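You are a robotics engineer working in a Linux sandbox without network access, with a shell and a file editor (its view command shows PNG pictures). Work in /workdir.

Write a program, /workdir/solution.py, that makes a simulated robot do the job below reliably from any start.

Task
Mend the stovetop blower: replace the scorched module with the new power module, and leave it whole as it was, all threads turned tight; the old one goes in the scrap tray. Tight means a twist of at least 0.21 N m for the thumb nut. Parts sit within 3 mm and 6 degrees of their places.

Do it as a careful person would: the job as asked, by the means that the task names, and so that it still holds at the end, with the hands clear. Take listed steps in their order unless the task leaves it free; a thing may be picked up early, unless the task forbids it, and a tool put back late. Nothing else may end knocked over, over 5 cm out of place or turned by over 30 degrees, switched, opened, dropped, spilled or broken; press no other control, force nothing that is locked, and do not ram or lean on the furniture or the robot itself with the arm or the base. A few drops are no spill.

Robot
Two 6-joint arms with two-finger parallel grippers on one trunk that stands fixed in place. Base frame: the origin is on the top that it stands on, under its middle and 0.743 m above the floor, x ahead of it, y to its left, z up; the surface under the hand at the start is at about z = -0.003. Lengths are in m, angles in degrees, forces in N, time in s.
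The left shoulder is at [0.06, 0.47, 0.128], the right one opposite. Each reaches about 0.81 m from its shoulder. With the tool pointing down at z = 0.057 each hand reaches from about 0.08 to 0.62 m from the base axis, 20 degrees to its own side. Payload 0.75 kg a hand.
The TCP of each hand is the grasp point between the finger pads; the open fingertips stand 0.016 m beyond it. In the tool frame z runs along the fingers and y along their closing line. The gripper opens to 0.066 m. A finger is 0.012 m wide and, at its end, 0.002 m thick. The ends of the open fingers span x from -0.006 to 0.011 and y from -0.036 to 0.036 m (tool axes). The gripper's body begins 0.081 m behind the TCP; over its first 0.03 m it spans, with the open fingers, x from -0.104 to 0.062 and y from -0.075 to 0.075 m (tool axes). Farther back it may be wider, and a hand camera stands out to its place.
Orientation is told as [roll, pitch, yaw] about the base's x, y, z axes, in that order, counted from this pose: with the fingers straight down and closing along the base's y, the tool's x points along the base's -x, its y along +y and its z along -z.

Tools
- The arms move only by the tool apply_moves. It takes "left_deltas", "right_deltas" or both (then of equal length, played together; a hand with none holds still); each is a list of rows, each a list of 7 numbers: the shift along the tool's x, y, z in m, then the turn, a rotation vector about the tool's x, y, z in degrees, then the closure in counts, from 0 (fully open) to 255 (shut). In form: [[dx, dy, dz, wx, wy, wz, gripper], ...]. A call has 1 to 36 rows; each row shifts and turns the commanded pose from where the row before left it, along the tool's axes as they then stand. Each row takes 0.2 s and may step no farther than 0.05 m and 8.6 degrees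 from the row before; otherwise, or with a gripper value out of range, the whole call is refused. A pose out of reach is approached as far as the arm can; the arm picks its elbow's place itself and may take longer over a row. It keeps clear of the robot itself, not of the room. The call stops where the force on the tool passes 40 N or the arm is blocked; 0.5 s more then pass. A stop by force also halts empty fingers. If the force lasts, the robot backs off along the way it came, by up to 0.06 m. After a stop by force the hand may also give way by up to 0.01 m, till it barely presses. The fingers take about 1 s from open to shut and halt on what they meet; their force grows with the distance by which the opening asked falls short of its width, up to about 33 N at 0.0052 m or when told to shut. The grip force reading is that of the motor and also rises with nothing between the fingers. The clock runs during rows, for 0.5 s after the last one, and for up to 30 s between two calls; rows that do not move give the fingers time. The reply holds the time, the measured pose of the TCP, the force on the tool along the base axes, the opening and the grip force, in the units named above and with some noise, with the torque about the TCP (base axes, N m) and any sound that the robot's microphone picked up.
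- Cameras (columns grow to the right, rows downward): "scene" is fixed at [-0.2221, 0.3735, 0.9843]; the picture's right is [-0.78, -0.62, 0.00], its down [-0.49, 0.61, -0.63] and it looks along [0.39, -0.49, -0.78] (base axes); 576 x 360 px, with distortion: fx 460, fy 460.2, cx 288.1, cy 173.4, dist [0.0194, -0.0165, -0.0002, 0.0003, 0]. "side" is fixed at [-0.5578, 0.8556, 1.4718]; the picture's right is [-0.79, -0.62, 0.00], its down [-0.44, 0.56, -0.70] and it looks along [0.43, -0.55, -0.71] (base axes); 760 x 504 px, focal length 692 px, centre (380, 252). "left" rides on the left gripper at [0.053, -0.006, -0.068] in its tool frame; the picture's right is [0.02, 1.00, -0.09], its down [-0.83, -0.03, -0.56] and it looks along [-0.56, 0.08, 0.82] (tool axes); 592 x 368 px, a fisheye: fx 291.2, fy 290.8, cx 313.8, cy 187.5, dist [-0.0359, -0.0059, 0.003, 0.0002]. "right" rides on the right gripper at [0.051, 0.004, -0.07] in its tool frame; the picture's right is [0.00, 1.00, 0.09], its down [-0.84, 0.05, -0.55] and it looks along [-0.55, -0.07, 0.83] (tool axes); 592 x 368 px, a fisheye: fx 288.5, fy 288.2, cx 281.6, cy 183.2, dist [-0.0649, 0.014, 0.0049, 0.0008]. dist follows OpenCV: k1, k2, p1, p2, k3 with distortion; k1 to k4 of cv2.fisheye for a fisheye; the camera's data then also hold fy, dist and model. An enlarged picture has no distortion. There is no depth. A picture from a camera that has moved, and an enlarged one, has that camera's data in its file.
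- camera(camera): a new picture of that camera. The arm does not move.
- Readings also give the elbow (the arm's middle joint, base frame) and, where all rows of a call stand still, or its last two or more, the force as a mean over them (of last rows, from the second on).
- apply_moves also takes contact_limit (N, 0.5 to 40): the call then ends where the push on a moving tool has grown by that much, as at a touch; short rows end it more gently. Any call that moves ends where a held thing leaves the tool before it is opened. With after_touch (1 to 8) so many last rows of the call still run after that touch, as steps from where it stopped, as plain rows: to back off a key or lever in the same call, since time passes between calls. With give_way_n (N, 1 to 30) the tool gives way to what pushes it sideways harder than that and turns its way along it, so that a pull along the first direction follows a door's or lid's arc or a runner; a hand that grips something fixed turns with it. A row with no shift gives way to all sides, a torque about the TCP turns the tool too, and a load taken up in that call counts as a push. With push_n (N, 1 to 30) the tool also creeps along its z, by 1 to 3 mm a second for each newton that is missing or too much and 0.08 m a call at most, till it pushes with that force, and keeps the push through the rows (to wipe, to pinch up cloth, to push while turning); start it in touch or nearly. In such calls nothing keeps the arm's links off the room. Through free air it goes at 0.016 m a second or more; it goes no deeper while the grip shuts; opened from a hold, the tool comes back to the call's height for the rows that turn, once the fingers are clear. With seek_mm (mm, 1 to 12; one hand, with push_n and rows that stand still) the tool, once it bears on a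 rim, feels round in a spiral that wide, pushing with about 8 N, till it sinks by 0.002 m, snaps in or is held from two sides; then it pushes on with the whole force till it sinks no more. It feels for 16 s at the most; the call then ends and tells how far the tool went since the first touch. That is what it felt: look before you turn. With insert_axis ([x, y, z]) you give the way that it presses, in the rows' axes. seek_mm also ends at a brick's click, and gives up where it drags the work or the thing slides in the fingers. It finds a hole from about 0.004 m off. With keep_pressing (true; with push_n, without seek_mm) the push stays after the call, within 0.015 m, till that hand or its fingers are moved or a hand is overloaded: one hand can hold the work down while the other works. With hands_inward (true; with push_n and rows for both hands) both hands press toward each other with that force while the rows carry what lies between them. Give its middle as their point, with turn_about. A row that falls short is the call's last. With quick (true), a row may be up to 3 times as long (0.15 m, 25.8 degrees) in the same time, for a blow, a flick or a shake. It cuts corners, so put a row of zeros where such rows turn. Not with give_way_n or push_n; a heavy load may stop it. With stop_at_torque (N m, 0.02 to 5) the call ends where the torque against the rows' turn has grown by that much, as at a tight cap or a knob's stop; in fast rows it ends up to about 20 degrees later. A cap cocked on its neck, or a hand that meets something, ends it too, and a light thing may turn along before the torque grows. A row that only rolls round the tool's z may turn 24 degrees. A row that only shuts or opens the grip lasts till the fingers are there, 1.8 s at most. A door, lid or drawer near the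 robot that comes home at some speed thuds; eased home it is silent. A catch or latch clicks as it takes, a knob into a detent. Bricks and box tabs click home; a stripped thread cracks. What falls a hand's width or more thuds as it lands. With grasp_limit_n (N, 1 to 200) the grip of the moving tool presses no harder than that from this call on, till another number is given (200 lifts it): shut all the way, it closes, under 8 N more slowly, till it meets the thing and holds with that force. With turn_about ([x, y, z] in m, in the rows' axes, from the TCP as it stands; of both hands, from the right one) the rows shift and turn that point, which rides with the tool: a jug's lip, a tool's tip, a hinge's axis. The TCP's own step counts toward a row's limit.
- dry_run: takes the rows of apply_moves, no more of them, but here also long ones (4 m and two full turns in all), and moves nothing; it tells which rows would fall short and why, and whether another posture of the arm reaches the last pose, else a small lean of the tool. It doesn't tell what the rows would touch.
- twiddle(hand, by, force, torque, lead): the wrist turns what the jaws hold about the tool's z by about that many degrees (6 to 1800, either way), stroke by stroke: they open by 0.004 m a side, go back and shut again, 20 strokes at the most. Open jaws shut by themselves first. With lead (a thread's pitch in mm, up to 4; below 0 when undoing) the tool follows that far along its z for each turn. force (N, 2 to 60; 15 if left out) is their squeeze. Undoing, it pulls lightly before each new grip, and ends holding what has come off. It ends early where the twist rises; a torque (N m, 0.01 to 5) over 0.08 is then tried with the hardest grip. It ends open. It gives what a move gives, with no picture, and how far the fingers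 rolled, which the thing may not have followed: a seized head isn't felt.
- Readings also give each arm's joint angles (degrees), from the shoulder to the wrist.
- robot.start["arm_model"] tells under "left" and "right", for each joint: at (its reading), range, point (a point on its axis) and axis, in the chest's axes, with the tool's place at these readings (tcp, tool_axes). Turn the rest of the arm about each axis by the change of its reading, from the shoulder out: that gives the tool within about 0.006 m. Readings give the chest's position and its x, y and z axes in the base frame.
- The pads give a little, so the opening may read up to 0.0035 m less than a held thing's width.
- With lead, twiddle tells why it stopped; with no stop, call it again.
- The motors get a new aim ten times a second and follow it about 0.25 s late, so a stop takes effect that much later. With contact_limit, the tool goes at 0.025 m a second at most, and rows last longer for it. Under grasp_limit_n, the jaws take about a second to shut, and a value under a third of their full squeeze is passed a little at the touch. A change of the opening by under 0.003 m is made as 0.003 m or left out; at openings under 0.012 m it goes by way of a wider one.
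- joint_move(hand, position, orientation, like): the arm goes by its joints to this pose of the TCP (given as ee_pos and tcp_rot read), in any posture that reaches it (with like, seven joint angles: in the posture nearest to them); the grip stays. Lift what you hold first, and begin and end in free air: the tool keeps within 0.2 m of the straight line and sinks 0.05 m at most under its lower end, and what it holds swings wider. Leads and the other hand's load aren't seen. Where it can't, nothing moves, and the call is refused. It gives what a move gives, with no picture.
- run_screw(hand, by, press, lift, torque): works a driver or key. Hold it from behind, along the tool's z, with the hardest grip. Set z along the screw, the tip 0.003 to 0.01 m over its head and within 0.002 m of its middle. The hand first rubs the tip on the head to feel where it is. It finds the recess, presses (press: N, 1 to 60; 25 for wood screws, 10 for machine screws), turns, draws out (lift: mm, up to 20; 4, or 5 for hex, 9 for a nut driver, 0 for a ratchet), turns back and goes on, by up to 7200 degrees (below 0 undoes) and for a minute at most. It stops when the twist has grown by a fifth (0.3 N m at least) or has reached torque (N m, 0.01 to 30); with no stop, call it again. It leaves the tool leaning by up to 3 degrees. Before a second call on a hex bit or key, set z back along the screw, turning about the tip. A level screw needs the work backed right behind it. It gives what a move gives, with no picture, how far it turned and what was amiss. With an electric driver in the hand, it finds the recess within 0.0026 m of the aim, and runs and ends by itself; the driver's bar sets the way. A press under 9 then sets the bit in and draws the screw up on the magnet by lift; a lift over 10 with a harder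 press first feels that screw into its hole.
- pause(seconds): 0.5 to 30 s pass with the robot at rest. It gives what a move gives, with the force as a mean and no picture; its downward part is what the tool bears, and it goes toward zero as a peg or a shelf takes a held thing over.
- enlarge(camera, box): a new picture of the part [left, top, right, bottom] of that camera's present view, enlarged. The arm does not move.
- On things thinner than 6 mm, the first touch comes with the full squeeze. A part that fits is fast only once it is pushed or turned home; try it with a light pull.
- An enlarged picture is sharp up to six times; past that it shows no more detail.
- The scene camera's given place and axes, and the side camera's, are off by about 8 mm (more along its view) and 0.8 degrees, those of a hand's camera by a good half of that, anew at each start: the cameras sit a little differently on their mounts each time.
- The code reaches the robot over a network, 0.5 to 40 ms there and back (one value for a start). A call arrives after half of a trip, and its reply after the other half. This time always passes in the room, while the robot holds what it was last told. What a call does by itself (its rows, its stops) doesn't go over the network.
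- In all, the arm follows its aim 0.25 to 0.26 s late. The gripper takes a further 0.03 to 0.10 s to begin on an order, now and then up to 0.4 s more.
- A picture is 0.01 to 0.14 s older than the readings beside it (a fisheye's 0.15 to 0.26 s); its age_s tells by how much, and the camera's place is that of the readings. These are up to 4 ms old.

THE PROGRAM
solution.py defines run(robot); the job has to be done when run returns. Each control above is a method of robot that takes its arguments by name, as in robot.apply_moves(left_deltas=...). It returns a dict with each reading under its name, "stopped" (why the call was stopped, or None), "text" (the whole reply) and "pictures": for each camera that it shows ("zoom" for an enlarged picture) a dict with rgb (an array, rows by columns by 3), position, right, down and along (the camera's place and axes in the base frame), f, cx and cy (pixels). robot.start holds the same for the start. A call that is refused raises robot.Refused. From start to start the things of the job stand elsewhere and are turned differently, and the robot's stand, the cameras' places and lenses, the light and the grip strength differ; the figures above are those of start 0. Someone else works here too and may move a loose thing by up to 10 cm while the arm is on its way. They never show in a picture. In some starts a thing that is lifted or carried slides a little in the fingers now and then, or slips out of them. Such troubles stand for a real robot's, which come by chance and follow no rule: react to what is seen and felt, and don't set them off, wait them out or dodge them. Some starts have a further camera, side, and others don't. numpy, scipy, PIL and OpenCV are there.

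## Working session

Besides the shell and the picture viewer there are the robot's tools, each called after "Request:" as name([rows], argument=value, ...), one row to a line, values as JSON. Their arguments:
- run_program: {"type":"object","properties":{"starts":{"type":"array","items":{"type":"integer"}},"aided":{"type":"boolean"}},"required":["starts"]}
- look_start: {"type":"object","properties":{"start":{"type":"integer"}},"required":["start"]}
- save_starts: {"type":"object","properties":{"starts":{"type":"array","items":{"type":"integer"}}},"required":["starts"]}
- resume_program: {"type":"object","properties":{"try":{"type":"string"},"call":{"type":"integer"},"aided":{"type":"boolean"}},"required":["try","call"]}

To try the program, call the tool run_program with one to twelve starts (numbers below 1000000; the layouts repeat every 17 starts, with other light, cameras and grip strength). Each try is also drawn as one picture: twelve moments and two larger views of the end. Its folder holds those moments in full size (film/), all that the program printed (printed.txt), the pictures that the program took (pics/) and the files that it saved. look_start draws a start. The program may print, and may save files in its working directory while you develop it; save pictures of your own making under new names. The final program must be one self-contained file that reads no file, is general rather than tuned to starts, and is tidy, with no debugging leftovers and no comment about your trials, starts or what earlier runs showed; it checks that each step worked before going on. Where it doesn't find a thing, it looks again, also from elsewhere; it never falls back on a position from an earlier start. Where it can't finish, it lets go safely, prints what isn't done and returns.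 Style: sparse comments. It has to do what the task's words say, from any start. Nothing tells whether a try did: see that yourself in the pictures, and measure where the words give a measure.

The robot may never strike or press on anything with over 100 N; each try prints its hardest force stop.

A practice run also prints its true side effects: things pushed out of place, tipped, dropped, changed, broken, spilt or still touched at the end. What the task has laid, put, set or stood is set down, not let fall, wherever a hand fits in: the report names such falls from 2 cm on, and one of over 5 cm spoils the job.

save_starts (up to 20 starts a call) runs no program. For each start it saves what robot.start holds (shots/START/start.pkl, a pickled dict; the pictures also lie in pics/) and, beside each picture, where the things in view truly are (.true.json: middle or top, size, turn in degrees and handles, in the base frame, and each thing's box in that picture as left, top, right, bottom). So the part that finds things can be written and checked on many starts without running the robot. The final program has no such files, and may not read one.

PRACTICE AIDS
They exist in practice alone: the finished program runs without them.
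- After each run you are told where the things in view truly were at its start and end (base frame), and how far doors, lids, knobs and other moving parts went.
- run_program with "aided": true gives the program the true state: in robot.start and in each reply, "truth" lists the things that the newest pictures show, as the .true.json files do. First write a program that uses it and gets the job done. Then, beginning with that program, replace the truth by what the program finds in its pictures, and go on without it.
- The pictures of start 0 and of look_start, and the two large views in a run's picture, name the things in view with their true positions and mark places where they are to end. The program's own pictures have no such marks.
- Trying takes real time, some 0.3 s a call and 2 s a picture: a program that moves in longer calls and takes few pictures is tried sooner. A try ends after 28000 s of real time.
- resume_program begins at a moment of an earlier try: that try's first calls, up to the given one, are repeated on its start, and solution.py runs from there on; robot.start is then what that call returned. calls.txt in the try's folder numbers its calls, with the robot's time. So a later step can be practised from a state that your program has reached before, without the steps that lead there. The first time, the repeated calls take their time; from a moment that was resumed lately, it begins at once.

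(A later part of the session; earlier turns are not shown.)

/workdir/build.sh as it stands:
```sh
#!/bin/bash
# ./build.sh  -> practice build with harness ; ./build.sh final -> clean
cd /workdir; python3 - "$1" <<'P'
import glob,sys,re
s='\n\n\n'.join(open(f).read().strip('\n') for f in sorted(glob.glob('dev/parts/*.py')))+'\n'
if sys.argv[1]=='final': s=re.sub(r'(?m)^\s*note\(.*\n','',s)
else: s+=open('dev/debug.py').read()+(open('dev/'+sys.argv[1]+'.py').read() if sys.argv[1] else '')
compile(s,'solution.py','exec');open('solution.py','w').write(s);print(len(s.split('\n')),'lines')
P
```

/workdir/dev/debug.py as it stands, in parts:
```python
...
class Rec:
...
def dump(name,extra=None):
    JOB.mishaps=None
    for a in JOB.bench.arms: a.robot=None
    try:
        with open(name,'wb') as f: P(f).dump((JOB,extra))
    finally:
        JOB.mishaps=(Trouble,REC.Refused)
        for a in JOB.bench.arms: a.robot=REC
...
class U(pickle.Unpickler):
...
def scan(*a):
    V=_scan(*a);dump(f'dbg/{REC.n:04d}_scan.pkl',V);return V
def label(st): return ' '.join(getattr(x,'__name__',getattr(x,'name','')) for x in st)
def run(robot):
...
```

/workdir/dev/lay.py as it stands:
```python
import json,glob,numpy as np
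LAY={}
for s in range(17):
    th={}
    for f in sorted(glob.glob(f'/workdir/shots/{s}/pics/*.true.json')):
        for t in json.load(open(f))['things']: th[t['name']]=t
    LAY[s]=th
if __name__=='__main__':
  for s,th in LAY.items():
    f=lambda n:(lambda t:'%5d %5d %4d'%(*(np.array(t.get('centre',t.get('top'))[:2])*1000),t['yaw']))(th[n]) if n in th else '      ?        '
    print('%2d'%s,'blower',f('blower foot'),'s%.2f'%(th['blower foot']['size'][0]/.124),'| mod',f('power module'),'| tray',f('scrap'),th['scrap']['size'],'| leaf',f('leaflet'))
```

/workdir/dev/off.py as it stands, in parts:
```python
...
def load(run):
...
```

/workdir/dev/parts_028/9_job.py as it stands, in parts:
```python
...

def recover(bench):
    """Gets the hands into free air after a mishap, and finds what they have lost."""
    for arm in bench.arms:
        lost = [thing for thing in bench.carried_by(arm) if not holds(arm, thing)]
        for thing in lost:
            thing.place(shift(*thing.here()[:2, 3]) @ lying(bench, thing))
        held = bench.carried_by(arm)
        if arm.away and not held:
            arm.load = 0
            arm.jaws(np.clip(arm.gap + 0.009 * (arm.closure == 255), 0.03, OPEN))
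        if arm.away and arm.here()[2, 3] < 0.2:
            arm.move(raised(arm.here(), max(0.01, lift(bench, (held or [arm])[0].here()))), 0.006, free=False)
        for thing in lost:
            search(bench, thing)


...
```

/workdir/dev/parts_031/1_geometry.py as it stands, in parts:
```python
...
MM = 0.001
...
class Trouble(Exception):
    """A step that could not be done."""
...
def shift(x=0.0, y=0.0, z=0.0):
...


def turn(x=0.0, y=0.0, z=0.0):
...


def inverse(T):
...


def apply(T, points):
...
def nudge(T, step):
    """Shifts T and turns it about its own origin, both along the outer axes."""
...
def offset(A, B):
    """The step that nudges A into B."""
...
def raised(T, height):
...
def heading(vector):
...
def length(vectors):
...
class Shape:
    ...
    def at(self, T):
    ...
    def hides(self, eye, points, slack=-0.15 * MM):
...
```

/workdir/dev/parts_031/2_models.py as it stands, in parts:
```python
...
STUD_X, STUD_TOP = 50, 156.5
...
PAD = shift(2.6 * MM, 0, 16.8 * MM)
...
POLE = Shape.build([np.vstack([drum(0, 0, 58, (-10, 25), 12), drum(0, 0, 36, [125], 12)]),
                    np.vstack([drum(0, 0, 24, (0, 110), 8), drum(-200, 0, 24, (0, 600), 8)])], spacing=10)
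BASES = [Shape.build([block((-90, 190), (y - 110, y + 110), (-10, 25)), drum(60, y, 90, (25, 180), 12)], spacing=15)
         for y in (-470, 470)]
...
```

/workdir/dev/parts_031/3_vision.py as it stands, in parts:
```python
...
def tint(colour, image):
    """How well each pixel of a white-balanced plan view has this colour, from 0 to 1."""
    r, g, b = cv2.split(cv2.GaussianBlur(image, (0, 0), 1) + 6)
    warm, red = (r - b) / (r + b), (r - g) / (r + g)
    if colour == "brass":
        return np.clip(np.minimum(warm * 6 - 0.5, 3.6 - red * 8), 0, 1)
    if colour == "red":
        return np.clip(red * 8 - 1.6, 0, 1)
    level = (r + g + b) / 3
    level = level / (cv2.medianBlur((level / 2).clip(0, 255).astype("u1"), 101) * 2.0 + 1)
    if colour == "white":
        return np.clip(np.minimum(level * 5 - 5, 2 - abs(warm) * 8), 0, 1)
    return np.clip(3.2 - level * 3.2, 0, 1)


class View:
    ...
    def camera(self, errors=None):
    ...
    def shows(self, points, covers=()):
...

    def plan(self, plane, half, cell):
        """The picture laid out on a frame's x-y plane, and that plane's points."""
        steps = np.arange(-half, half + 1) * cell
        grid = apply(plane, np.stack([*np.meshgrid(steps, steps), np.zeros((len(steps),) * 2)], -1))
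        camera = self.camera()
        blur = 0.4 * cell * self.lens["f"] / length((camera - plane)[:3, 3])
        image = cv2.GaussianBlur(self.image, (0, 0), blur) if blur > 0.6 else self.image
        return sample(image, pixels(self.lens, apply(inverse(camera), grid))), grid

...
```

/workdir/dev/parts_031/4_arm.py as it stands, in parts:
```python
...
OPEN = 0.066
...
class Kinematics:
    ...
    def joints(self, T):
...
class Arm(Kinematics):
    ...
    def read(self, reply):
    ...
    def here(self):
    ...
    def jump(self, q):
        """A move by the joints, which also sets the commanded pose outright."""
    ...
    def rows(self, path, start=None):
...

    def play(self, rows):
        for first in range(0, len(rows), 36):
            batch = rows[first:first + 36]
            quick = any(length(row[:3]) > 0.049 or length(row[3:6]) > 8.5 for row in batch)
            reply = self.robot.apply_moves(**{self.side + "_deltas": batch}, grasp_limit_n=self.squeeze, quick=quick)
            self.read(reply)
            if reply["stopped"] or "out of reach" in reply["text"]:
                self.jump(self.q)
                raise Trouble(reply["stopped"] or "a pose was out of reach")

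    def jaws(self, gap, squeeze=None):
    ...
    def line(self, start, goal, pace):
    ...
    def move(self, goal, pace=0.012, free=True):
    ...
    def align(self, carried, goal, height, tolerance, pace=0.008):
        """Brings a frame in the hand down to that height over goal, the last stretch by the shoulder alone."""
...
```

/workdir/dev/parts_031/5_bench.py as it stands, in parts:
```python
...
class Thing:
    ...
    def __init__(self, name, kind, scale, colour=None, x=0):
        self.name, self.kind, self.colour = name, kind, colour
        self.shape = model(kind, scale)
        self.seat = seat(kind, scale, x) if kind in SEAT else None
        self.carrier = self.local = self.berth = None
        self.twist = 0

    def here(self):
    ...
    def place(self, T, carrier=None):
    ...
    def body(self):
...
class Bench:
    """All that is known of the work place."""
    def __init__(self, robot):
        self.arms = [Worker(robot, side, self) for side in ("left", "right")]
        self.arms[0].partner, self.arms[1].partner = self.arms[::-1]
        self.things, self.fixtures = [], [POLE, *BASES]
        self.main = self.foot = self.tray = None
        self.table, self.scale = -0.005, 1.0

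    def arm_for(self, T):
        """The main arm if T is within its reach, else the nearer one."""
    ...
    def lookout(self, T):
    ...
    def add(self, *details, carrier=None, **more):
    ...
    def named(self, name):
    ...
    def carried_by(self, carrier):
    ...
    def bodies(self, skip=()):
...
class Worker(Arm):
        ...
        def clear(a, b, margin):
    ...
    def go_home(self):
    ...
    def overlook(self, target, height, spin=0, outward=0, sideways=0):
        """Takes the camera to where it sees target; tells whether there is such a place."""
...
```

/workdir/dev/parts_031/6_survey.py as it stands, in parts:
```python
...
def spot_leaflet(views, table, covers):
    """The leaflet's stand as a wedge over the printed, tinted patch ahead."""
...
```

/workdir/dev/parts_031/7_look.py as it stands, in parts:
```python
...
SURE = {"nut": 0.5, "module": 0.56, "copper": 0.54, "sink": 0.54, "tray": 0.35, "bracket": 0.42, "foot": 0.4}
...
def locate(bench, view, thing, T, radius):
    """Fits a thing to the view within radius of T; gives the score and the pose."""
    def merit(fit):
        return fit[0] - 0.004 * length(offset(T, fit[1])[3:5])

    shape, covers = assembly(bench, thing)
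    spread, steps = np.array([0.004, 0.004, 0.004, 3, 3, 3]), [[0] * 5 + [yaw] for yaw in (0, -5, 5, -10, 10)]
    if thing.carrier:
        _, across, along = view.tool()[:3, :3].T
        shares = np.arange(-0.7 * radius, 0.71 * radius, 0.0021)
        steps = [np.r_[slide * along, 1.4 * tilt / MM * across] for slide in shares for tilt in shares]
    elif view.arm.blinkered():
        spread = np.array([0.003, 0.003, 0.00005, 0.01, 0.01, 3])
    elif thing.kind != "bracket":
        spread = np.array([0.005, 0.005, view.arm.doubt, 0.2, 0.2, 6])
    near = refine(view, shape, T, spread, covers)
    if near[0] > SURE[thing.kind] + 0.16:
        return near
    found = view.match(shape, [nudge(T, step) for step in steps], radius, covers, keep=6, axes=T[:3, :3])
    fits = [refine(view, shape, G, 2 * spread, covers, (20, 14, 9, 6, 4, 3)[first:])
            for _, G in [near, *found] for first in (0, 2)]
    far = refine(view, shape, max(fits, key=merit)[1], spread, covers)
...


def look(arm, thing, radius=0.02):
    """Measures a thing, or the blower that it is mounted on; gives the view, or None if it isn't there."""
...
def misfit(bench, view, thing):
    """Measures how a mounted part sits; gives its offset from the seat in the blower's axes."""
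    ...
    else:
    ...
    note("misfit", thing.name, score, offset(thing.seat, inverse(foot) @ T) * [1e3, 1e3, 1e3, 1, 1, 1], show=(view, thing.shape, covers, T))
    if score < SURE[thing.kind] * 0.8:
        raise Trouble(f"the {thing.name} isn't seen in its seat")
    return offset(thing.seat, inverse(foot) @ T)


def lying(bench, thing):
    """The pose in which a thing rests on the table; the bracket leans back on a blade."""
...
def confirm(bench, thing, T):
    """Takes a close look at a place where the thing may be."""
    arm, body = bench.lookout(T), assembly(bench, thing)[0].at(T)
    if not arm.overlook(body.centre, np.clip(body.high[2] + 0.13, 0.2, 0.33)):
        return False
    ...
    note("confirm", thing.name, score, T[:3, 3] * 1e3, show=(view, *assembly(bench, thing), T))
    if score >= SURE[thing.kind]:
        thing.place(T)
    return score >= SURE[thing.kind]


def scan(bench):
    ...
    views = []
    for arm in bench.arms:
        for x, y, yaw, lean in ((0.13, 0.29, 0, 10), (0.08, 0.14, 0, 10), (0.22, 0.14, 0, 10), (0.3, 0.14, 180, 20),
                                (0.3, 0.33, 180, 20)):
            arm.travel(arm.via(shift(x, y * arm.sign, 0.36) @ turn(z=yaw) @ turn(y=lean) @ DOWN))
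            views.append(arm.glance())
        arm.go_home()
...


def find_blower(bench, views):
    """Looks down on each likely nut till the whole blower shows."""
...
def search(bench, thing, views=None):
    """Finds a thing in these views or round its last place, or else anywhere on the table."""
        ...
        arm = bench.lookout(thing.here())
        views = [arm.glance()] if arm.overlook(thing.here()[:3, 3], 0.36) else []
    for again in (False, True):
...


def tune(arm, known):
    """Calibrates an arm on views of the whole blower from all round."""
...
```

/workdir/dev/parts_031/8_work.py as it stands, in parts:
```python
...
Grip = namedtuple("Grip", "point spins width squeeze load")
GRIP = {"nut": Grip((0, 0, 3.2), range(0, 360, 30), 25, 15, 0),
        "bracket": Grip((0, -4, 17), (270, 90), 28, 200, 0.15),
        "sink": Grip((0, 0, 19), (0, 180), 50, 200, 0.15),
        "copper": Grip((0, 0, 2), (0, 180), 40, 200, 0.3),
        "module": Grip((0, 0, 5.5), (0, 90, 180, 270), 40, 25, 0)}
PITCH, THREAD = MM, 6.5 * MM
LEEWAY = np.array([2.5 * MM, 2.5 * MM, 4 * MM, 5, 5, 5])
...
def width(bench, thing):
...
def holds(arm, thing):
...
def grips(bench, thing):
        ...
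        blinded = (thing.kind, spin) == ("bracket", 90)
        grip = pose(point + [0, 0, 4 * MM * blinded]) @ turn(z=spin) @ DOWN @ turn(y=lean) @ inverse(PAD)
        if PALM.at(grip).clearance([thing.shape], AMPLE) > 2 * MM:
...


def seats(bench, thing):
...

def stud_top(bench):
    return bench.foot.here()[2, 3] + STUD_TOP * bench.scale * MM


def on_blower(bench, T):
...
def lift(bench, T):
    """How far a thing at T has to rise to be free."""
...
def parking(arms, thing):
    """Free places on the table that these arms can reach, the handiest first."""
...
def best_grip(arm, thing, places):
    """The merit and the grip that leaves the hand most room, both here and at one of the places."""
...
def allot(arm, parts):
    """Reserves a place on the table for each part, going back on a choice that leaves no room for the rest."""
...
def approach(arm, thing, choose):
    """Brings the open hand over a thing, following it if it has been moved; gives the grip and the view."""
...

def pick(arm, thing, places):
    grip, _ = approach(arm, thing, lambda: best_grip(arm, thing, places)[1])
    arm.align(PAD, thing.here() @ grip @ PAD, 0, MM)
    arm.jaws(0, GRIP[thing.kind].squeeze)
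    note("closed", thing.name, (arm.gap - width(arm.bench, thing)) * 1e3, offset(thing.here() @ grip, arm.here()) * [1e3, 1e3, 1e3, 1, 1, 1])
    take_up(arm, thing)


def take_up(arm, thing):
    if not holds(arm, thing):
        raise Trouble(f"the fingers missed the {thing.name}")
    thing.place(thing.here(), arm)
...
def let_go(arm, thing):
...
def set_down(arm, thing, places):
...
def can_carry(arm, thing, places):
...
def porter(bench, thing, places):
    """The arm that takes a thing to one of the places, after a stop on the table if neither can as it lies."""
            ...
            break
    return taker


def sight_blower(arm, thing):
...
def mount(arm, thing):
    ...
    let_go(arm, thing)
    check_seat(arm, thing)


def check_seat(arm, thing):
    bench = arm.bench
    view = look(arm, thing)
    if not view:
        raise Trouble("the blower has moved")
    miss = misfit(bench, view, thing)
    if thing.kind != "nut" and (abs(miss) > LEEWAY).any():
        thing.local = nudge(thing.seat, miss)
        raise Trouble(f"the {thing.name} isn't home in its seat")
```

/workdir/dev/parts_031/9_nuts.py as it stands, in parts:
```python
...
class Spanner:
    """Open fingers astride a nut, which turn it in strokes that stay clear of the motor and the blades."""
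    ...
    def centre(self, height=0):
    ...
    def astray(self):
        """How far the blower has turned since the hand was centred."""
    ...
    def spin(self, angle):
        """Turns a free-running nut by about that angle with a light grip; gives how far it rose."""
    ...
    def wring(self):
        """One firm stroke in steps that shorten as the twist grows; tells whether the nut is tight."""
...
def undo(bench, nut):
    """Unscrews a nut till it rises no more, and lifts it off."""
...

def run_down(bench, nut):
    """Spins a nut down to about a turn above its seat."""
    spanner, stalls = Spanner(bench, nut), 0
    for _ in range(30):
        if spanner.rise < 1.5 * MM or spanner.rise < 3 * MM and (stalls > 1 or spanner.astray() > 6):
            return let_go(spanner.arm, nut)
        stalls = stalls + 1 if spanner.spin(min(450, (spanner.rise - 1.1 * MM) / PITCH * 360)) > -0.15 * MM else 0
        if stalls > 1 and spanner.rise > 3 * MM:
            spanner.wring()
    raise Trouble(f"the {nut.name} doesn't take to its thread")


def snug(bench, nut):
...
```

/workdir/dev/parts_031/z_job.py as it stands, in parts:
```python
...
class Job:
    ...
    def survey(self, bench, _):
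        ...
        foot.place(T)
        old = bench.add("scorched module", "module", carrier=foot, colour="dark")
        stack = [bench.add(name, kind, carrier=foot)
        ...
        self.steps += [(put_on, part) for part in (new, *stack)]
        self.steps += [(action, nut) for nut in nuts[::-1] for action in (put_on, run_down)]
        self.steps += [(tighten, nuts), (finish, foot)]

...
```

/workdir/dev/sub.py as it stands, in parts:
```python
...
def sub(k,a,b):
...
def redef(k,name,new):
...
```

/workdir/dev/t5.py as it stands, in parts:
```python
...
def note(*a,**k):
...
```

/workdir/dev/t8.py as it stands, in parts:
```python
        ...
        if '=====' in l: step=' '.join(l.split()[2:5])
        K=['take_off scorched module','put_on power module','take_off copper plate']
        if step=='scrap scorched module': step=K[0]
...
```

View /workdir/pics/m.png

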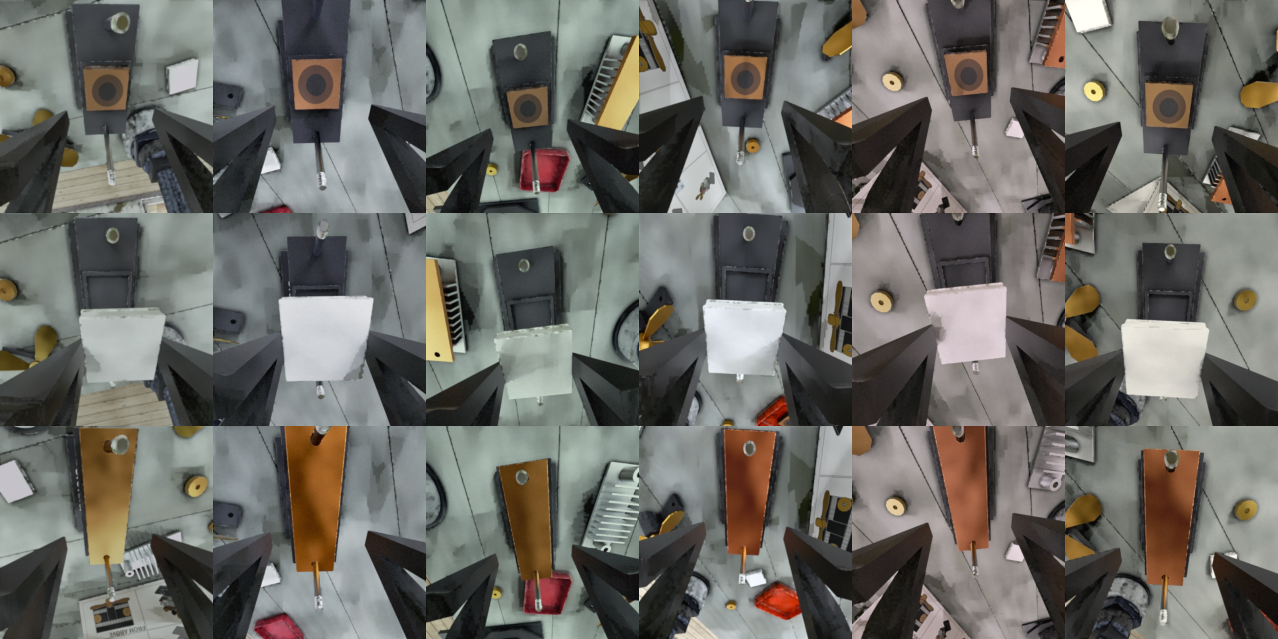

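```bash
cd /workdir/dev && cat > e1.py <<'P'
from sub import *
sub(3,'''    level = (r + g + b) / 3
    level = level / (cv2.medianBlur((level / 2).clip(0, 255).astype("u1"), 101) * 2.0 + 1)
    if colour == "white":
        return np.clip(np.minimum(level * 5 - 5, 2 - abs(warm) * 8), 0, 1)
    return np.clip(3.2 - level * 3.2, 0, 1)
''','''    if colour == "warm":
        return np.clip(warm * 6 - 1, 0, 1)
    level = (r + g + b) / 3
    level = level / (cv2.medianBlur((level / 2).clip(0, 255).astype("u1"), 101) * 2.0 + 1)
    return np.clip(np.minimum(level * 5 - 5, 2 - abs(warm) * 8), 0, 1)
''')
sub(3,'''    def plan(self, plane, half, cell):''','''    def tinted(self, body, colour):
        """Whether the top of a flat body has this colour."""
        image, grid = self.plan(shift(*body.centre[:2], body.high[2] - MM), 100, MM)
        points = grid.reshape(-1, 3)
        top = body.hides(self.camera()[:3, 3], points) & self.shows(points)
        return tint(colour, image).ravel()[top].sum() > 0.3 * top.sum()

    def plan(self, plane, half, cell):''')
sub(5,'''        self.twist = 0
''','''        self.twist, self.lost = 0, False
''')
sub(7,'''    if score >= SURE[thing.kind]:
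        thing.place(T)
    return score >= SURE[thing.kind]
''','''    found = score >= SURE[thing.kind]
    if thing.kind in ("module", "copper") and T[2, 3] > bench.table + 0.025:
        found = found and view.tinted(thing.shape.at(T), thing.colour)
    if found:
        thing.place(T)
    return found
''')
sub(8,'Grip((0, -4, 17), (270, 90)','Grip((0, -4, 12), (270, 90)')
sub(8,'point + [0, 0, 4 * MM * blinded]','point + [0, 0, 9 * MM * blinded]')
sub(8,'''def stud_top(bench):''','''def perches(bench, thing):
    """The copper plate waits on the heat sink, where it is easier to take up again."""
    sink = bench.named("heat sink")
    return [sink.here() @ shift(z=sink.shape.high[2]) @ turn(z=yaw) for yaw in (0, 180) if thing.kind == "copper"]


def stud_top(bench):''')
redef(8,'pick','''def pick(arm, thing, places):
    grip, _ = approach(arm, thing, lambda: best_grip(arm, thing, places)[1])
    origin = thing.here()
    arm.align(PAD, origin @ grip @ PAD, 0, MM)
    arm.jaws(0, GRIP[thing.kind].squeeze)
    note("closed", thing.name, (arm.gap - width(arm.bench, thing)) * 1e3, offset(thing.here() @ grip, arm.here()) * [1e3, 1e3, 1e3, 1, 1, 1])
    take_up(arm, thing)
    if (thing.local @ grip @ PAD - PAD)[2, 3] > 4.5 * MM and not on_blower(arm.bench, origin):
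        set_down(arm, thing, [origin])
        raise Trouble(f"the {thing.name} has slid in the fingers")
''')
sub(8,'''            break
    return taker
''','''            break
    return thing.carrier if thing.carrier in bench.arms else taker
''')
redef(8,'check_seat','''def check_seat(arm, thing):
    bench, view = arm.bench, look(arm, thing)
    if not view:
        search(bench, bench.foot)
        raise Trouble("the blower has moved")
    thing.lost = True
    miss = misfit(bench, view, thing)
    thing.lost = False
    if thing.kind != "nut" and (abs(miss) > LEEWAY).any():
        thing.place(bench.foot.here() @ nudge(thing.seat, miss))
        raise Trouble(f"the {thing.name} isn't home in its seat")
''')
redef(9,'run_down','''def run_down(bench, nut):
    """Spins a nut down to about a turn above its seat; tells whether it got there."""
    spanner, stalls = Spanner(bench, nut), 0
    for _ in range(30):
        if spanner.rise < 1.5 * MM or spanner.rise < 3 * MM and (stalls > 1 or spanner.astray() > 6) or stalls > 5:
            break
        stalls = stalls + 1 if spanner.spin(min(450, (spanner.rise - 1.1 * MM) / PITCH * 360)) > -0.15 * MM else 0
        if stalls > 1 and spanner.rise > 3 * MM and spanner.wring():
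            break
    let_go(spanner.arm, nut)
    return spanner.rise < 3 * MM
''')
P
python3 e1.py; sed -i 's/colour="dark")/colour="warm")/' parts/z_job.py; grep -n "^    *moved\|LEEWAY" parts/*.py | head; grep -h "misfit" ../runs/029_*/log.txt | grep -v nut | awk '{print $3,$4,$5,$6,$7,$8,$9,$10,$11}' | sort | column -c 200
```

```text
parts/8_work.py:11:LEEWAY = np.array([2.5 * MM, 2.5 * MM, 4 * MM, 5, 5, 5])
parts/8_work.py:310:    if thing.kind != "nut" and (abs(miss) > LEEWAY).any():bash: column: command not found
```

```bash
cd /workdir && for d in runs/02[79]_*; do echo -n "${d#runs/0} "; grep -B3 -A8 "mounted power" $d/log.txt | grep "touch\|mounted\|misfit" | tail -3 | sed 's/^[0-9]* //;s/power module//' | tr '\n' ' '; echo; done; grep -h "misfit" runs/029_*/log.txt | grep -v "nut\|module" | cut -d' ' -f4- | sort | paste - - -
```

```text
27_start100 touch 0.00 1.35 mounted  [-0.1 -0.8 1.3 -0.2 0.0 0.1] misfit  0.81 [0.1 -0.1 0.6 -0.2 0.7 -0.3] 
27_start101 touch 0.10 1.27 mounted  [-0.2 -0.1 1.2 0.1 -0.2 -0.2] misfit  0.78 [0.1 0.0 0.2 0.6 0.1 -0.4] 
27_start85 touch 0.37 0.21 mounted  [0.1 0.3 0.2 -0.1 0.2 0.1] misfit  0.82 [0.1 0.1 0.2 0.3 -0.9 0.2] 
27_start86 touch 0.10 0.37 mounted  [-0.3 -0.9 0.4 -0.2 -0.1 -0.2] misfit  0.92 [-0.0 -0.1 0.8 -0.0 0.4 -0.0] 
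27_start87 touch 0.13 -0.26 mounted  [0.7 -0.1 -0.1 0.1 0.0 -0.2] misfit  0.85 [-0.2 0.1 -0.2 -0.1 0.7 0.2] 
27_start88 touch 0.10 -0.47 mounted  [0.2 0.6 -0.4 -0.3 0.2 -0.1] misfit  0.79 [-0.2 0.2 0.8 0.3 -1.0 -0.1] 
27_start90 touch 0.53 1.33 mounted  [-0.4 0.2 1.3 -0.0 -0.2 -0.3] misfit  0.84 [-0.1 -0.1 0.1 -0.3 0.7 -0.1] 
27_start91 touch -0.00 -0.37 mounted  [0.2 0.4 -0.2 -0.1 -0.0 0.1] misfit  0.85 [0.1 0.0 0.3 -0.2 -0.5 0.0] 
27_start92 touch 0.40 -0.88 mounted  [-0.5 0.6 -0.9 0.3 0.2 -0.1] misfit  0.88 [-0.5 -0.3 -0.5 -0.4 0.9 -0.3] 
27_start95 
27_start96 touch 0.30 2.48 mounted  [-0.4 0.3 2.6 0.5 -0.2 -0.1] misfit  0.81 [0.1 -0.3 0.5 0.0 1.2 -0.1] 
27_start97 touch 0.09 -0.02 mounted  [-0.1 -0.7 -0.0 0.1 -0.2 -0.4] misfit  0.87 [0.1 0.2 -0.0 0.2 -0.4 -0.1] 
29_start102 touch -0.03 -0.00 mounted  [-0.0 1.2 -0.1 0.2 -0.0 -0.2] misfit  0.77 [-0.1 -0.1 0.2 -0.1 0.8 0.0] 
29_start105 touch 1.59 0.06 mounted  [0.3 1.3 0.2 0.3 -0.2 -0.0] misfit  0.93 [-0.0 -0.0 0.3 0.3 -0.3 -0.0] 
29_start106 touch 1.02 2.75 mounted  [-0.1 -1.1 2.8 -0.0 -0.1 -0.1] misfit  0.93 [0.1 0.3 1.3 0.2 0.1 0.2] 
29_start109 touch -0.00 -1.48 mounted  [-0.5 0.7 -1.5 0.5 -0.0 -0.1] misfit  0.82 [-0.2 -0.2 0.8 -0.1 -1.2 -0.1] 
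29_start113 touch 0.30 0.13 mounted  [-0.4 -0.4 0.3 0.1 0.2 -0.1] misfit  0.83 [-0.1 -0.1 0.3 0.1 1.3 -0.0] 
29_start115 touch 0.20 0.17 mounted  [0.3 0.0 0.3 -0.3 -0.2 -0.0] misfit  0.79 [0.0 -0.2 0.3 -0.1 -0.4 0.0] 
29_start116 touch -0.11 -0.01 mounted  [0.4 0.1 0.0 0.2 0.1 -0.1] misfit  0.90 [-0.4 -0.4 1.2 -0.4 2.7 -0.1] 
29_start117 touch 0.10 -0.90 mounted  [-0.1 1.0 -0.4 0.3 -0.1 -0.1] misfit  0.82 [-0.2 0.1 -0.1 0.2 0.5 -0.0] 
bracket 0.58 [-0.1 0.1 -0.0 0.5 0.4 -0.1]	bracket 0.62 [-0.0 0.1 0.4 -0.2 0.3 -0.1]	bracket 0.62 [1.0 0.0 0.3 -0.1 0.3 -0.1]
bracket 0.63 [-0.7 -0.0 -0.2 0.2 0.3 0.0]	bracket 0.63 [0.0 -0.3 -0.6 -0.0 0.5 -0.1]	bracket 0.64 [-0.4 -0.1 -0.3 -0.0 0.1 0.0]
bracket 0.67 [-0.5 -0.2 -0.6 -0.0 0.4 -0.0]	plate 0.73 [-0.1 0.1 0.1 0.4 0.4 0.4]	plate 0.76 [0.1 -0.5 2.1 0.1 1.3 -0.1]
plate 0.77 [-0.4 -0.5 2.3 -0.1 0.9 -0.1]	plate 0.78 [0.2 -0.1 0.4 -0.3 -1.1 0.2]	plate 0.79 [-1.4 -0.4 3.0 -0.1 1.3 0.1]
plate 0.79 [0.0 -0.1 0.4 0.3 -0.5 0.0]	plate 0.80 [-1.0 -0.5 2.0 0.4 0.8 -0.0]	plate 0.81 [0.0 -0.2 0.6 0.1 -0.9 0.4]
sink 0.65 [0.0 0.1 -0.0 0.1 -0.1 -0.1]	sink 0.65 [0.1 -0.3 0.0 -0.7 -0.3 -0.1]	sink 0.67 [-0.0 -0.3 0.1 -0.5 -0.1 -0.1]
sink 0.69 [0.0 0.1 -0.0 0.4 -0.1 0.2]	sink 0.74 [0.0 -0.2 -0.0 -0.4 -0.1 -0.1]	sink 0.75 [0.0 -0.1 -0.1 -0.2 0.0 0.0]
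sink 0.76 [-0.1 0.1 0.0 0.2 0.2 -0.1]		
```

```bash
cd /workdir/dev && cat > e2.py <<'P'
from sub import *
sub(7,'''    if score < SURE[thing.kind] * 0.8:
        raise Trouble(f"the {thing.name} isn't seen in its seat")
''','''    if score < SURE[thing.kind] * 0.8:
        thing.lost = True
        raise Trouble(f"the {thing.name} isn't seen in its seat")
''')
sub(7,'''    elif thing.kind != "bracket":
''','''    elif thing.kind != "bracket" and not on_blower(bench, T):
''')
sub(7,'''def tune(arm, known):''','''def keep_track(bench, thing):
    if not confirm(bench, thing, thing.here()):
        search(bench, thing)


def tune(arm, known):''')
sub(8,'''LEEWAY = np.array([2.5 * MM, 2.5 * MM, 4 * MM, 5, 5, 5])
''','''# how far a part may be seen off its seat: sideways and in height (mm), and turned (degrees)
LEEWAY = {"nut": (3, 10, 180), "bracket": (2.5, 4, 5), "sink": (2.5, 4, 5), "copper": (2.5, 4.5, 5), "module": (1.2, 3, 5)}
''')
sub(8,'''    check_seat(arm, thing)


def check''','''    if not seated(arm, thing):
        raise Trouble(f"the {thing.name} isn't home in its seat")


def check''')
redef(8,'check_seat','''def seated(arm, thing):
    """Looks whether a part on the blower is home; if not, it counts as a loose thing."""
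    bench, view = arm.bench, look(arm, thing)
    if not view:
        thing.lost = True
        keep_track(bench, bench.foot)
        return False
    miss, (aside, high, turned) = misfit(bench, view, thing), LEEWAY[thing.kind]
    if length(miss[:2]) < aside * MM and abs(miss[2]) < high * MM and length(miss[3:]) < turned:
        thing.local = raised(thing.seat, miss[2] * (thing.kind == "nut"))
    else:
        thing.place(bench.foot.here() @ nudge(thing.seat, miss))
    return thing.carrier is bench.foot
''')
sub(4,'''    def play(self, rows):''','''    def play(self, rows, **limits):''')
sub(4,'''            reply = self.robot.apply_moves(**{self.side + "_deltas": batch}, grasp_limit_n=self.squeeze, quick=quick)
''','''            reply = self.robot.apply_moves(**{self.side + "_deltas": batch}, grasp_limit_n=self.squeeze, quick=quick,
                                           **limits)
''')
P
python3 e2.py; cat > parts/z_job.py <<'P'
# ---------------------------------------------------------------- mishaps

def retrieve(bench, thing):
    """Finds a lost thing, which may have fallen back onto the part that it was over."""
    foot, last = bench.foot, thing.here()
    places = [raised(foot.here() @ thing.seat, THREAD * (thing.kind == "nut")), *perches(bench, thing)[:1]]
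    places = [T for T in places if length((T - last)[:2, 3]) < 0.06]
    for T in places + [last] * (on_blower(bench, last) and last[2, 3] < stud_top(bench)):
        thing.place(T)
        if confirm(bench, thing, T):
            break
    else:
        thing.place(shift(*last[:2, 3]) @ lying(bench, thing))
        search(bench, thing)
    thing.lost = False
    if on_blower(bench, thing.here()):
        thing.place(thing.here(), foot)
        seated(bench.lookout(thing.here()), thing)


def recover(bench):
    """Gets the hands into free air after a mishap, and finds what they have lost."""
    for arm in bench.arms:
        for thing in bench.carried_by(arm):
            if not holds(arm, thing):
                thing.place(thing.here())
                thing.lost, arm.load = True, 0
        held = bench.carried_by(arm)
        if arm.closure == 255 and not held:
            arm.jaws(min(arm.gap + 0.007, OPEN))
        if arm.away and arm.here()[2, 3] < 0.2:
            arm.move(raised(arm.here(), max(0.01, lift(bench, (held or [arm])[0].here()))), 0.006, free=False)
    for thing in bench.things:
        if thing.lost:
            retrieve(bench, thing)


def unload(bench, arm):
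    for thing in bench.carried_by(arm):
        set_down(arm, thing, parking([arm], thing))


def stand_back(bench, arm):
    """Takes a hand home, after letting down on the spot whatever it still holds."""
    for thing in bench.carried_by(arm):
        floor = raised(arm.here(), bench.table - thing.body().low[2])
        with contextlib.suppress(Trouble):
            arm.play(arm.rows(arm.line(arm.here(), floor, 0.005)[1:]), contact_limit=8)
        thing.place(thing.here())
        let_go(arm, thing)
    arm.go_home()


# ---------------------------------------------------------------- the job

def take_off(bench, thing):
    if thing.carrier is None and not on_blower(bench, thing.here()):
        return
    if thing.kind == "nut" and thing.carrier is bench.foot:
        undo(bench, thing)
    arm = thing.carrier if thing.carrier in bench.arms else bench.arm_for(thing.here())
    pile = perches(bench, thing)
    set_down(arm, thing, pile if can_carry(arm, thing, pile) else parking([arm], thing))


def scrap(bench, thing):
    tray = bench.tray
    for _ in range(3):
        if thing.carrier not in bench.arms:
            keep_track(bench, tray)
            if (abs(apply(inverse(tray.here()), thing.body().centre)) < [0.043, 0.029, 0.026]).all():
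                return
        places = [raised(tray.here(), 4 * MM) @ turn(z=yaw) for yaw in range(0, 360, 90)]
        set_down(porter(bench, thing, places), thing, places)
    raise Trouble(f"the {thing.name} isn't in the tray")


def put_on(bench, thing):
    if thing.carrier is not bench.foot:
        mount(porter(bench, thing, seats(bench, thing)), thing)
    if thing.kind == "nut" and not run_down(bench, thing):
        undo(bench, thing)
        raise Trouble(f"the {thing.name} doesn't take to its thread")


class Job:
    TRIES = 7

    def __init__(self, robot):
        self.bench = Bench(robot)
        self.mishaps = (Trouble, robot.Refused, ValueError, cv2.error)
        self.steps = [("find the blower, the power module and the scrap tray", self.survey, None)]

    def survey(self, bench, _):
        """Finds all things, calibrates the arms on the blower, and lays out the steps."""
        bench.clear()
        views = scan(bench)
        T = find_blower(bench, views)
        bench.foot = bench.add("blower", "foot")
        bench.foot.place(T)
        bench.add("bracket", "bracket", carrier=bench.foot)
        bench.fixtures.append(spot_leaflet(views, bench.table, bench.bodies()))
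        note("leaflet", bench.fixtures[-1].corners[:, :2].mean(0) * 1e3)
        bench.main = bench.arm_for(shift(y=-0.02) @ T)
        T, bench.scale = tune(bench.main, False)
        note("tuned", T[:3, 3] * 1e3, heading(T[:2, 0]), bench.scale * 100)
        bench.things, bench.table = [], T[2, 3]
        bench.foot = foot = bench.add("blower", "foot")
        foot.place(T)
        old, *stack = [bench.add(name, kind, carrier=foot, colour=colour) for name, kind, colour in (
            ("scorched module", "module", "warm"), ("copper plate", "copper", "warm"),
            ("heat sink", "sink", None), ("motor bracket", "bracket", None))]
        new = bench.add("power module", "module", colour="white")
        bench.tray = bench.add("scrap tray", "tray", colour="red")
        with contextlib.suppress(Trouble):
            tune(bench.main.partner, True)
        for thing in (new, bench.tray):
            search(bench, thing, views)
        allot(bench.main, stack[:0:-1])
        nuts = [bench.add(name, "nut", carrier=foot, colour="brass", x=x)
                for name, x in (("first nut", -STUD_X), ("second nut", STUD_X))]
        self.steps += [(f"take the {part.name} off", take_off, part) for part in nuts + stack[::-1]]
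        self.steps += [(f"scrap the {old.name}", scrap, old)]
        self.steps += [(f"put the {part.name} on", put_on, part) for part in [new] + stack + nuts[::-1]]
        self.steps += [("tighten the nuts", tighten, nuts)]
        self.steps += [(f"clear the {arm.side} hand", stand_back, arm) for arm in bench.arms]

    def perform(self, action, subject):
        for attempt in range(self.TRIES):
            try:
                if attempt:
                    recover(self.bench)
                action(self.bench, subject)
                return True
            except self.mishaps as mishap:
                print(f"Mishap: {mishap}")
                note("AGAIN", mishap)
        return False

    def give_up(self):
        for action, arm in itertools.product((unload, stand_back), self.bench.arms):
            with contextlib.suppress(*self.mishaps):
                free_hands(self.bench)
            self.bench.things = [thing for thing in self.bench.things if not thing.lost]
            self.perform(action, arm)

    def work(self):
        while self.steps and self.perform(*self.steps[0][1:]):
            del self.steps[0]
        if self.steps:
            self.give_up()
            print("Not done: " + "; ".join(label for label, _, _ in self.steps) + ".")
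        else:
            print("The blower is mended, and the scorched module is in the scrap tray.")


def run(robot):
    Job(robot).work()
P
cat > e3.py <<'P'
from sub import *
sub('z','''def recover(bench):
    """Gets the hands into free air after a mishap, and finds what they have lost."""
''','''def free_hands(bench):
    """Gets the hands into free air after a mishap, and notes what they have lost."""
''')
sub('z','''    for thing in bench.things:
        if thing.lost:
            retrieve(bench, thing)
''','')
sub('z','''                if attempt:
                    recover(self.bench)
''','''                if attempt:
                    free_hands(self.bench)
                for thing in self.bench.things:
                    if thing.lost:
                        retrieve(self.bench, thing)
''')
sub('z','''        if arm.away and arm.here()[2, 3] < 0.2:''','''        if bench.foot and arm.here()[2, 3] < 0.2:''')
sub('z','''        bench.clear()
''','''        for arm in bench.arms:
            arm.go_home()
            arm.jump(arm.joints(arm.home))
        bench.things, bench.fixtures = [], [POLE, *BASES]
''')
sub(5,'''        self.things, self.fixtures = [], [POLE, *BASES]''','''        self.things, self.fixtures = [], []''')
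s=open('debug.py').read()
i=s.index('def label(st)')
s=s[:i]+'''_perform=Job.perform
def perform(s,action,subject):
    dump(f'dbg/{REC.n:04d}_step.pkl');note('=====',action.__name__,getattr(subject,'name',''),int(REC.clock),int(time.time()-T0));return _perform(s,action,subject)
Job.perform=perform
_note=note
def note(*a,**k):
    _note(*a,**k)
    if a[0]=='AGAIN' and not isinstance(a[1],Trouble): _note(traceback.format_exc())
T0=time.time()
def run(robot):
    global REC,JOB
    R=os.environ.get('RES') or (open('/workdir/dev/resume.txt').read().strip() if robot.start['clock']>0.5 else '')
    REC=Rec(robot,int(R.split('/')[-1].split('_')[0]) if R else 0)
    if R:
        JOB=U(open(R,'rb')).load()[0]
        for a in JOB.bench.arms: a.robot=REC
    else: JOB=Job(REC)
    try: JOB.work();print(REC.n,'calls',int(time.time()-T0),'s')
    except Exception as e:
        note(traceback.format_exc());print('CRASHED at',REC.n,repr(e))
'''
s=s.replace("JOB.mishaps=(Trouble,REC.Refused)","JOB.mishaps=(Trouble,REC.Refused,ValueError,cv2.error)")
open('debug.py','w').write(s)
P
python3 e3.py; cat planall.sh; cat plan*.py | head -60; cat ../st
```

```text
export OMP_NUM_THREADS=1 OPENBLAS_NUM_THREADS=1; cd /workdir/dev; python3 plan.py 0 1 2 3 4 5 6 7 > /tmp/a.txt 2>&1 & python3 plan.py 8 9 10 11 12 13 14 15 16 >/tmp/b.txt 2>&1; wait; cat /tmp/a.txt /tmp/b.txt
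exec(open('off.py').read())
from lay import LAY
import traceback
class Fake:
    Refused=KeyError
    def __init__(s,k): s.start=pickle.load(open(f'/workdir/shots/{k}/start.pkl','rb'))
def follow(s,path,free=True):
    bad=[q for q in path if ((q<JOINT_LOW-3)|(q>JOINT_HIGH+3)).any()]
    if bad: print('   LIMIT',bad[0].round())
    s.q=s.aim=path[-1]
Arm.follow=follow;Arm.jump=lambda s,q:follow(s,[q])
def jaws(s,g,sq=None): s.gap=g or W[0];s.closure=0 if g else 255
Arm.jaws=jaws;W=[0];Arm.trim=Arm.touch_down=Arm.relax=lambda *a:None
_pick=pick
def pick(a,t,p): W[0]=width(a.bench,t);_pick(a,t,p);L=inverse(t.local);OUT.append('%s%s:%d/%d@%d'%(a.side[0].upper(),t.name[:3],G[0],round(np.arccos(min(1,-L[2,2]))/DEG),100*a.span(t.here())))
def look(*a): return True
def misfit(*a): return np.zeros(6)
def thread_on(*a): pass
def run_down(b,n): s=Spanner(b,n);let_go(s.arm,n)
def snug(b,n): s=Spanner(b,n);_lg(s.arm,n);OUT.pop();return 2
def undo(b,n): s=Spanner(b,n);a=s.arm;n.local=raised(n.seat,.007);s.centre(.004);W[0]=width(a.bench,n);a.jaws(0);take_up(a,n)
def note(*a,**k):
    if a[0]=='grip': G[0]=a[2]
    if a[0]=='stroke room': OUT.append('s%d'%a[1])
G=[0];_lg=let_go
def let_go(a,t): OUT.append('>%d'%(100*a.span(t.here())));_lg(a,t)
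Arm.zoom=Arm.glance=lambda *a:None
def find_blower(*v): return tpose(L['blower foot'])
def spot_leaflet(*a):
    t=L['leaflet'];wedge = np.vstack([block((-20, 230), (-250, 250), (0, 10)), block((160, 230), (-250, 250), [290])])
    return Shape.build([wedge], spacing=10).at(tpose(t)@turn(z=90)@shift(-.1))
def calibrate(a,v,T,s,k): a.doubt=2*MM;OUT.append(f'{a.side}{len(v)}');return T,L['blower foot']['size'][0]/.124
def search(b,t,v=None):
    x=L['scrap'];t.place(tpose(L['power module']) if t.kind=='module' else shift(*x['top'][:2],b.table)@turn(z=x['yaw']));assert confirm(b,t,t.here())
def locate(b,v,t,T,r): return 1,T
ims=[]
def draw():
    im=np.full((280,440,3),255,'u1')
    for b in job.bench.bodies():
        for _,c in b.solids: cv2.polylines(im,[cv2.convexHull((np.c_[220-c[:,1]*400,240-c[:,0]*400]).astype('i4'))],True,(0,0,0))
    cv2.putText(im,str(k),(400,20),0,.7,(255,0,0));return im
for k in map(int,sys.argv[1:]):
    L=LAY[k];OUT=[];t=time.time();job=Job(Fake(k));im=None
    try:
        while job.steps:
            st=job.steps.pop(0);st[0](job.bench,st[1])
    except Trouble as e:
        tb=e.__traceback__
        while tb.tb_next: tb=tb.tb_next
        F=tb.tb_frame.f_locals;ims.append(draw())
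        if 'ends' in F:
            a=F['self']
            for q in F['ends']: print('  ',a.side,q.round(),(a.tool(q)[:3,3]*1e3).round(),[round(1e3*F['clearance'](x)) for x in a.line(a.tool(q),a.via(a.tool(q),.3),.02)],a.joints(a.via(a.tool(q),.3)).round())
        OUT.append('FAIL '+st[0].__name__+' '+str(e)+' '+str([f.name for f in traceback.extract_tb(e.__traceback__)][2:]))
    print(k,int(time.time()-t),' '.join(OUT).replace('/0','').replace(' >','>'),flush=True)
if ims: tile(ims,3,'/workdir/pics/m%s.png'%sys.argv[1])
#!/usr/bin/env python3
# st RUNGLOB : score statistics and odd looks
import sys,glob,re,numpy as np,collections
S=collections.defaultdict(list);odd=[]
for d in sorted(glob.glob('/workdir/runs/'+sys.argv[1])):
    k=d.split('start')[1]
    for l in open(d+'/log.txt'):
        m=re.match(r'(\d+) (look|confirm|misfit) (.*) (\d\.\d\d) \[(.*)\]',l)
        if m:
            v=np.array(m[5].split(),float);kind=m[3].split()[-1];S[m[2],kind].append((float(m[4]),k+':'+m[1]))
            if m[2]=='look' and (abs(v[:3]).max()>3.5 or abs(v[3:5 if kind=='nut' else 6]).max()>4): odd.append(k+':'+re.sub(r'\b0\.','.',l.strip().replace('look ','')))
for k,v in sorted(S.items()): v.sort();print(*k,len(v),'med',v[len(v)//2][0],'low',*['%.2f@%s'%x for x in v[:4]])
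if len(sys.argv)<3: print('\n'.join(odd))
```

```bash
cd /workdir/dev && cat > e4.py <<'P'
from sub import *
sub(8,'''        keep_track(bench, bench.foot)
        return False
''','''        keep_track(bench, bench.foot)
        raise Trouble("the blower has moved")
''')
sub(5,'''        self.table, self.scale = -0.005, 1.0''','''        self.table, self.scale, self.outlook = -0.005, 1.0, 0''')
sub(7,'''np.clip(body.high[2] + 0.13, 0.2, 0.33)):''','''np.clip(body.high[2] + 0.13, 0.2, 0.33), bench.outlook):''')
sub(7,'''arm.overlook(thing.here()[:3, 3], 0.36) else''','''arm.overlook(thing.here()[:3, 3], 0.36, bench.outlook) else''')
sub('z','''    TRIES = 7

''','')
sub('z','''        for attempt in range(self.TRIES):
            try:
                if attempt:
''','''        """Tries a step till it works, looking for things from another side each time."""
        for outlook in (0, 15, -60, 60, -120, 120, -15):
            self.bench.outlook = outlook
            try:
                if outlook:
''')
s=open('plan.py').read()
s=s.replace("st=job.steps.pop(0);st[0](job.bench,st[1])","st=job.steps.pop(0)[1:];st[0](job.bench,st[1])").replace("let_go(s.arm,n)\ndef snug","let_go(s.arm,n);return True\ndef snug")
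open('plan.py','w').write(s)
P
python3 e4.py; time bash planall.sh | cut -c1-330
```

```text
0 9 left10 right10 s50>40 s80>36 Lmot:15@40>26 Lhea:15@40>29 Lcop:10@40>29 Lsco:9@40>51 Rsco:13@51>23 Lpow:9@52>40 Lcop:12@29>40 Lhea:15@29>40 Lmot:15@26>40 Lsec:10@36>42 s80>42 Lfir:10@40>39 s50>39
1 10 right10 left10 s40>23 s80>21 Rmot:15@41>31 Rhea:15@41>33 Rcop:10@41>33 Rsco:8/8@41>23 Rpow:8/8@60>41 Rcop:12@33>41 Rhea:15@33>41 Rmot:15@31>41 Rsec:11@21>37 s80>37 Rfir:11@23>46 s40>46
2 8 right10 left10 s40>45 s80>50 Rmot:15@42>29 Rhea:15@42>33 Rcop:10@42>33 Rsco:8/8@42>19 Lpow:8/8@40>52 Rcop:12@33>42 Rhea:15@33>42 Rmot:15@29>42 Rsec:11@50>37 s80>37 Rfir:11@45>47 s40>47
3 9 left10 right10 s40>35 s30>29 Lmot:15@39>26 Lhea:15@39>28 Lcop:10@39>28 Lsco:8/8@39>50 Rsco:12@47>29 Lpow:8/8@45>39 Lcop:12@28>39 Lhea:15@28>39 Lmot:15@26>39 Lsec:11@29>43 s30>43 Lfir:11@35>36 s40>36
4 9 right10 left10 s50>42 s80>26 Rmot:15@42>36 Rhea:15@42>25 Rcop:10@42>25 Rsco:8@42>26 Rpow:8@29>42 Rcop:12@25>42 Rhea:15@25>42 Rmot:15@36>42 Rsec:11@26>37 s80>37 Rfir:11@42>47 s50>47
5 10 left9 right10 s60>43 s40>19 Lmot:15@30>31 Lhea:15@30>24 Lcop:10@30>24 Lsco:9@30>50 Rpow:15@31>57 Lpow:9@37>30 Lcop:12@24>30 Lhea:15@24>30 Lmot:15@31>30 Lsec:10@19>33 s40>33 Lfir:10@43>27 s60>27
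6 8 left10 right10 s40>35 s80>40 Lmot:15@49>33 Lhea:15@49>31 Lcop:9@49>31 Lsco:10@49>48 Rsco:13@48>21 Lpow:8@39>49 Lcop:12@31>49 Lhea:15@31>49 Lmot:15@33>49 Rsec:9@40>50 s80>50 Lfir:8@35>45 s40>45
7 8 left9 right10 s40>23 s30>44 Lmot:15@31>31 Lhea:15@31>19 Lcop:9@31>19 Lsco:7/8@31>60 Lpow:10@49>31 Lcop:12@19>31 Lhea:15@19>31 Lmot:15@31>31 Lsec:10@44>35 s30>35 Lfir:10@23>28 s40>28
8 9 right10 left10 s60>23 s80>52 Rmot:15@47>22 Rhea:15@47>34 Rcop:9@47>34 Rsco:10@47>38 Rpow:10@32>47 Rcop:12@34>47 Rhea:15@34>47 Rmot:15@22>47 Rsec:10@52>43 s80>43 Rfir:10@23>52 s60>52
9 9 right10 left10 s50>36 s80>32 Rmot:15@46>23 Rhea:15@46>41 Rcop:10@46>41 Rsco:8@46>26 Rpow:7@35>46 Rcop:12@41>46 Rhea:15@41>46 Rmot:15@23>46 Rsec:11@32>41 s80>41 Rfir:11@36>51 s50>51
10 12 left10 right9 s40>29 s80>26 Lmot:15@37>25 Lhea:15@37>30 Lcop:9@37>30 Lsco:10@37>51 Rsco:13@43>39 Rpow:15@20>43 Lpow:10@51>37 Lcop:12@30>37 Lhea:15@30>37 Lmot:15@25>37 Lsec:9@26>41 s80>41 Lfir:9@29>34 s40>34
11 9 right10 left10 s50>25 s80>19 Rmot:15@34>39 Rhea:15@34>33 Rcop:9@34>33 Rsco:10@34>16 Rpow:10@48>34 Rcop:12@33>34 Rhea:15@33>34 Rmot:15@39>34 Rsec:9@19>29 s80>29 Rfir:9@25>38 s50>38
12 9 right10 left10 s50>28 s80>24 Rmot:15@34>36 Rhea:15@34>21 Rcop:9@34>21 Rsco:10@34>22 Rpow:10@40>34 Rcop:12@21>34 Rhea:15@21>34 Rmot:15@36>34 Rsec:9@24>31 s80>31 Rfir:9@28>38 s50>38
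13 10 left10 right9 s50>19 s30>47 Lmot:15@38>31 Lhea:15@38>22 Lcop:10@38>22 Lsco:8@38>53 Rsco:13@41>27 Lpow:8@52>38 Lcop:12@22>38 Lhea:15@22>38 Lmot:15@31>38 Lsec:10@47>42 s30>42 Lfir:11@19>35 s50>35
14 9 left9 right9 s50>30 s80>19 Lmot:15@29>20 Lhea:15@29>40 Lcop:9@29>40 Lsco:10@29>53 Rsco:13@41>24 Lpow:10@50>29 Lcop:12@40>29 Lhea:15@40>29 Lmot:15@20>29 Lsec:9@19>33 s80>33 Lfir:8@30>26 s50>26
15 9 right10 left10 s50>39 s80>44 Rmot:15@47>32 Rhea:15@47>37 Rcop:9@47>37 Rsco:10@47>26 Lpow:10@34>49 Rcop:12@37>47 Rhea:15@37>47 Rmot:15@33>47 Rsec:9@44>43 s80>43 Rfir:9@39>50 s50>50
16 12 right10 left10 s50>38 s80>30 Rmot:15@49>39 Rhea:15@49>37 Rcop:9@49>37 Rsco:10@49>24 Lpow:10@31>46 Rcop:12@37>49 Rhea:15@37>49 Rmot:15@39>49 Rsec:9@30>45 s80>45 Lfir:9@38>42 s50>42
real	1m32.546s
user	2m45.806s
sys	0m0.617s
```

```bash
cd /workdir && ./build.sh
```

```text
1815 lines
```

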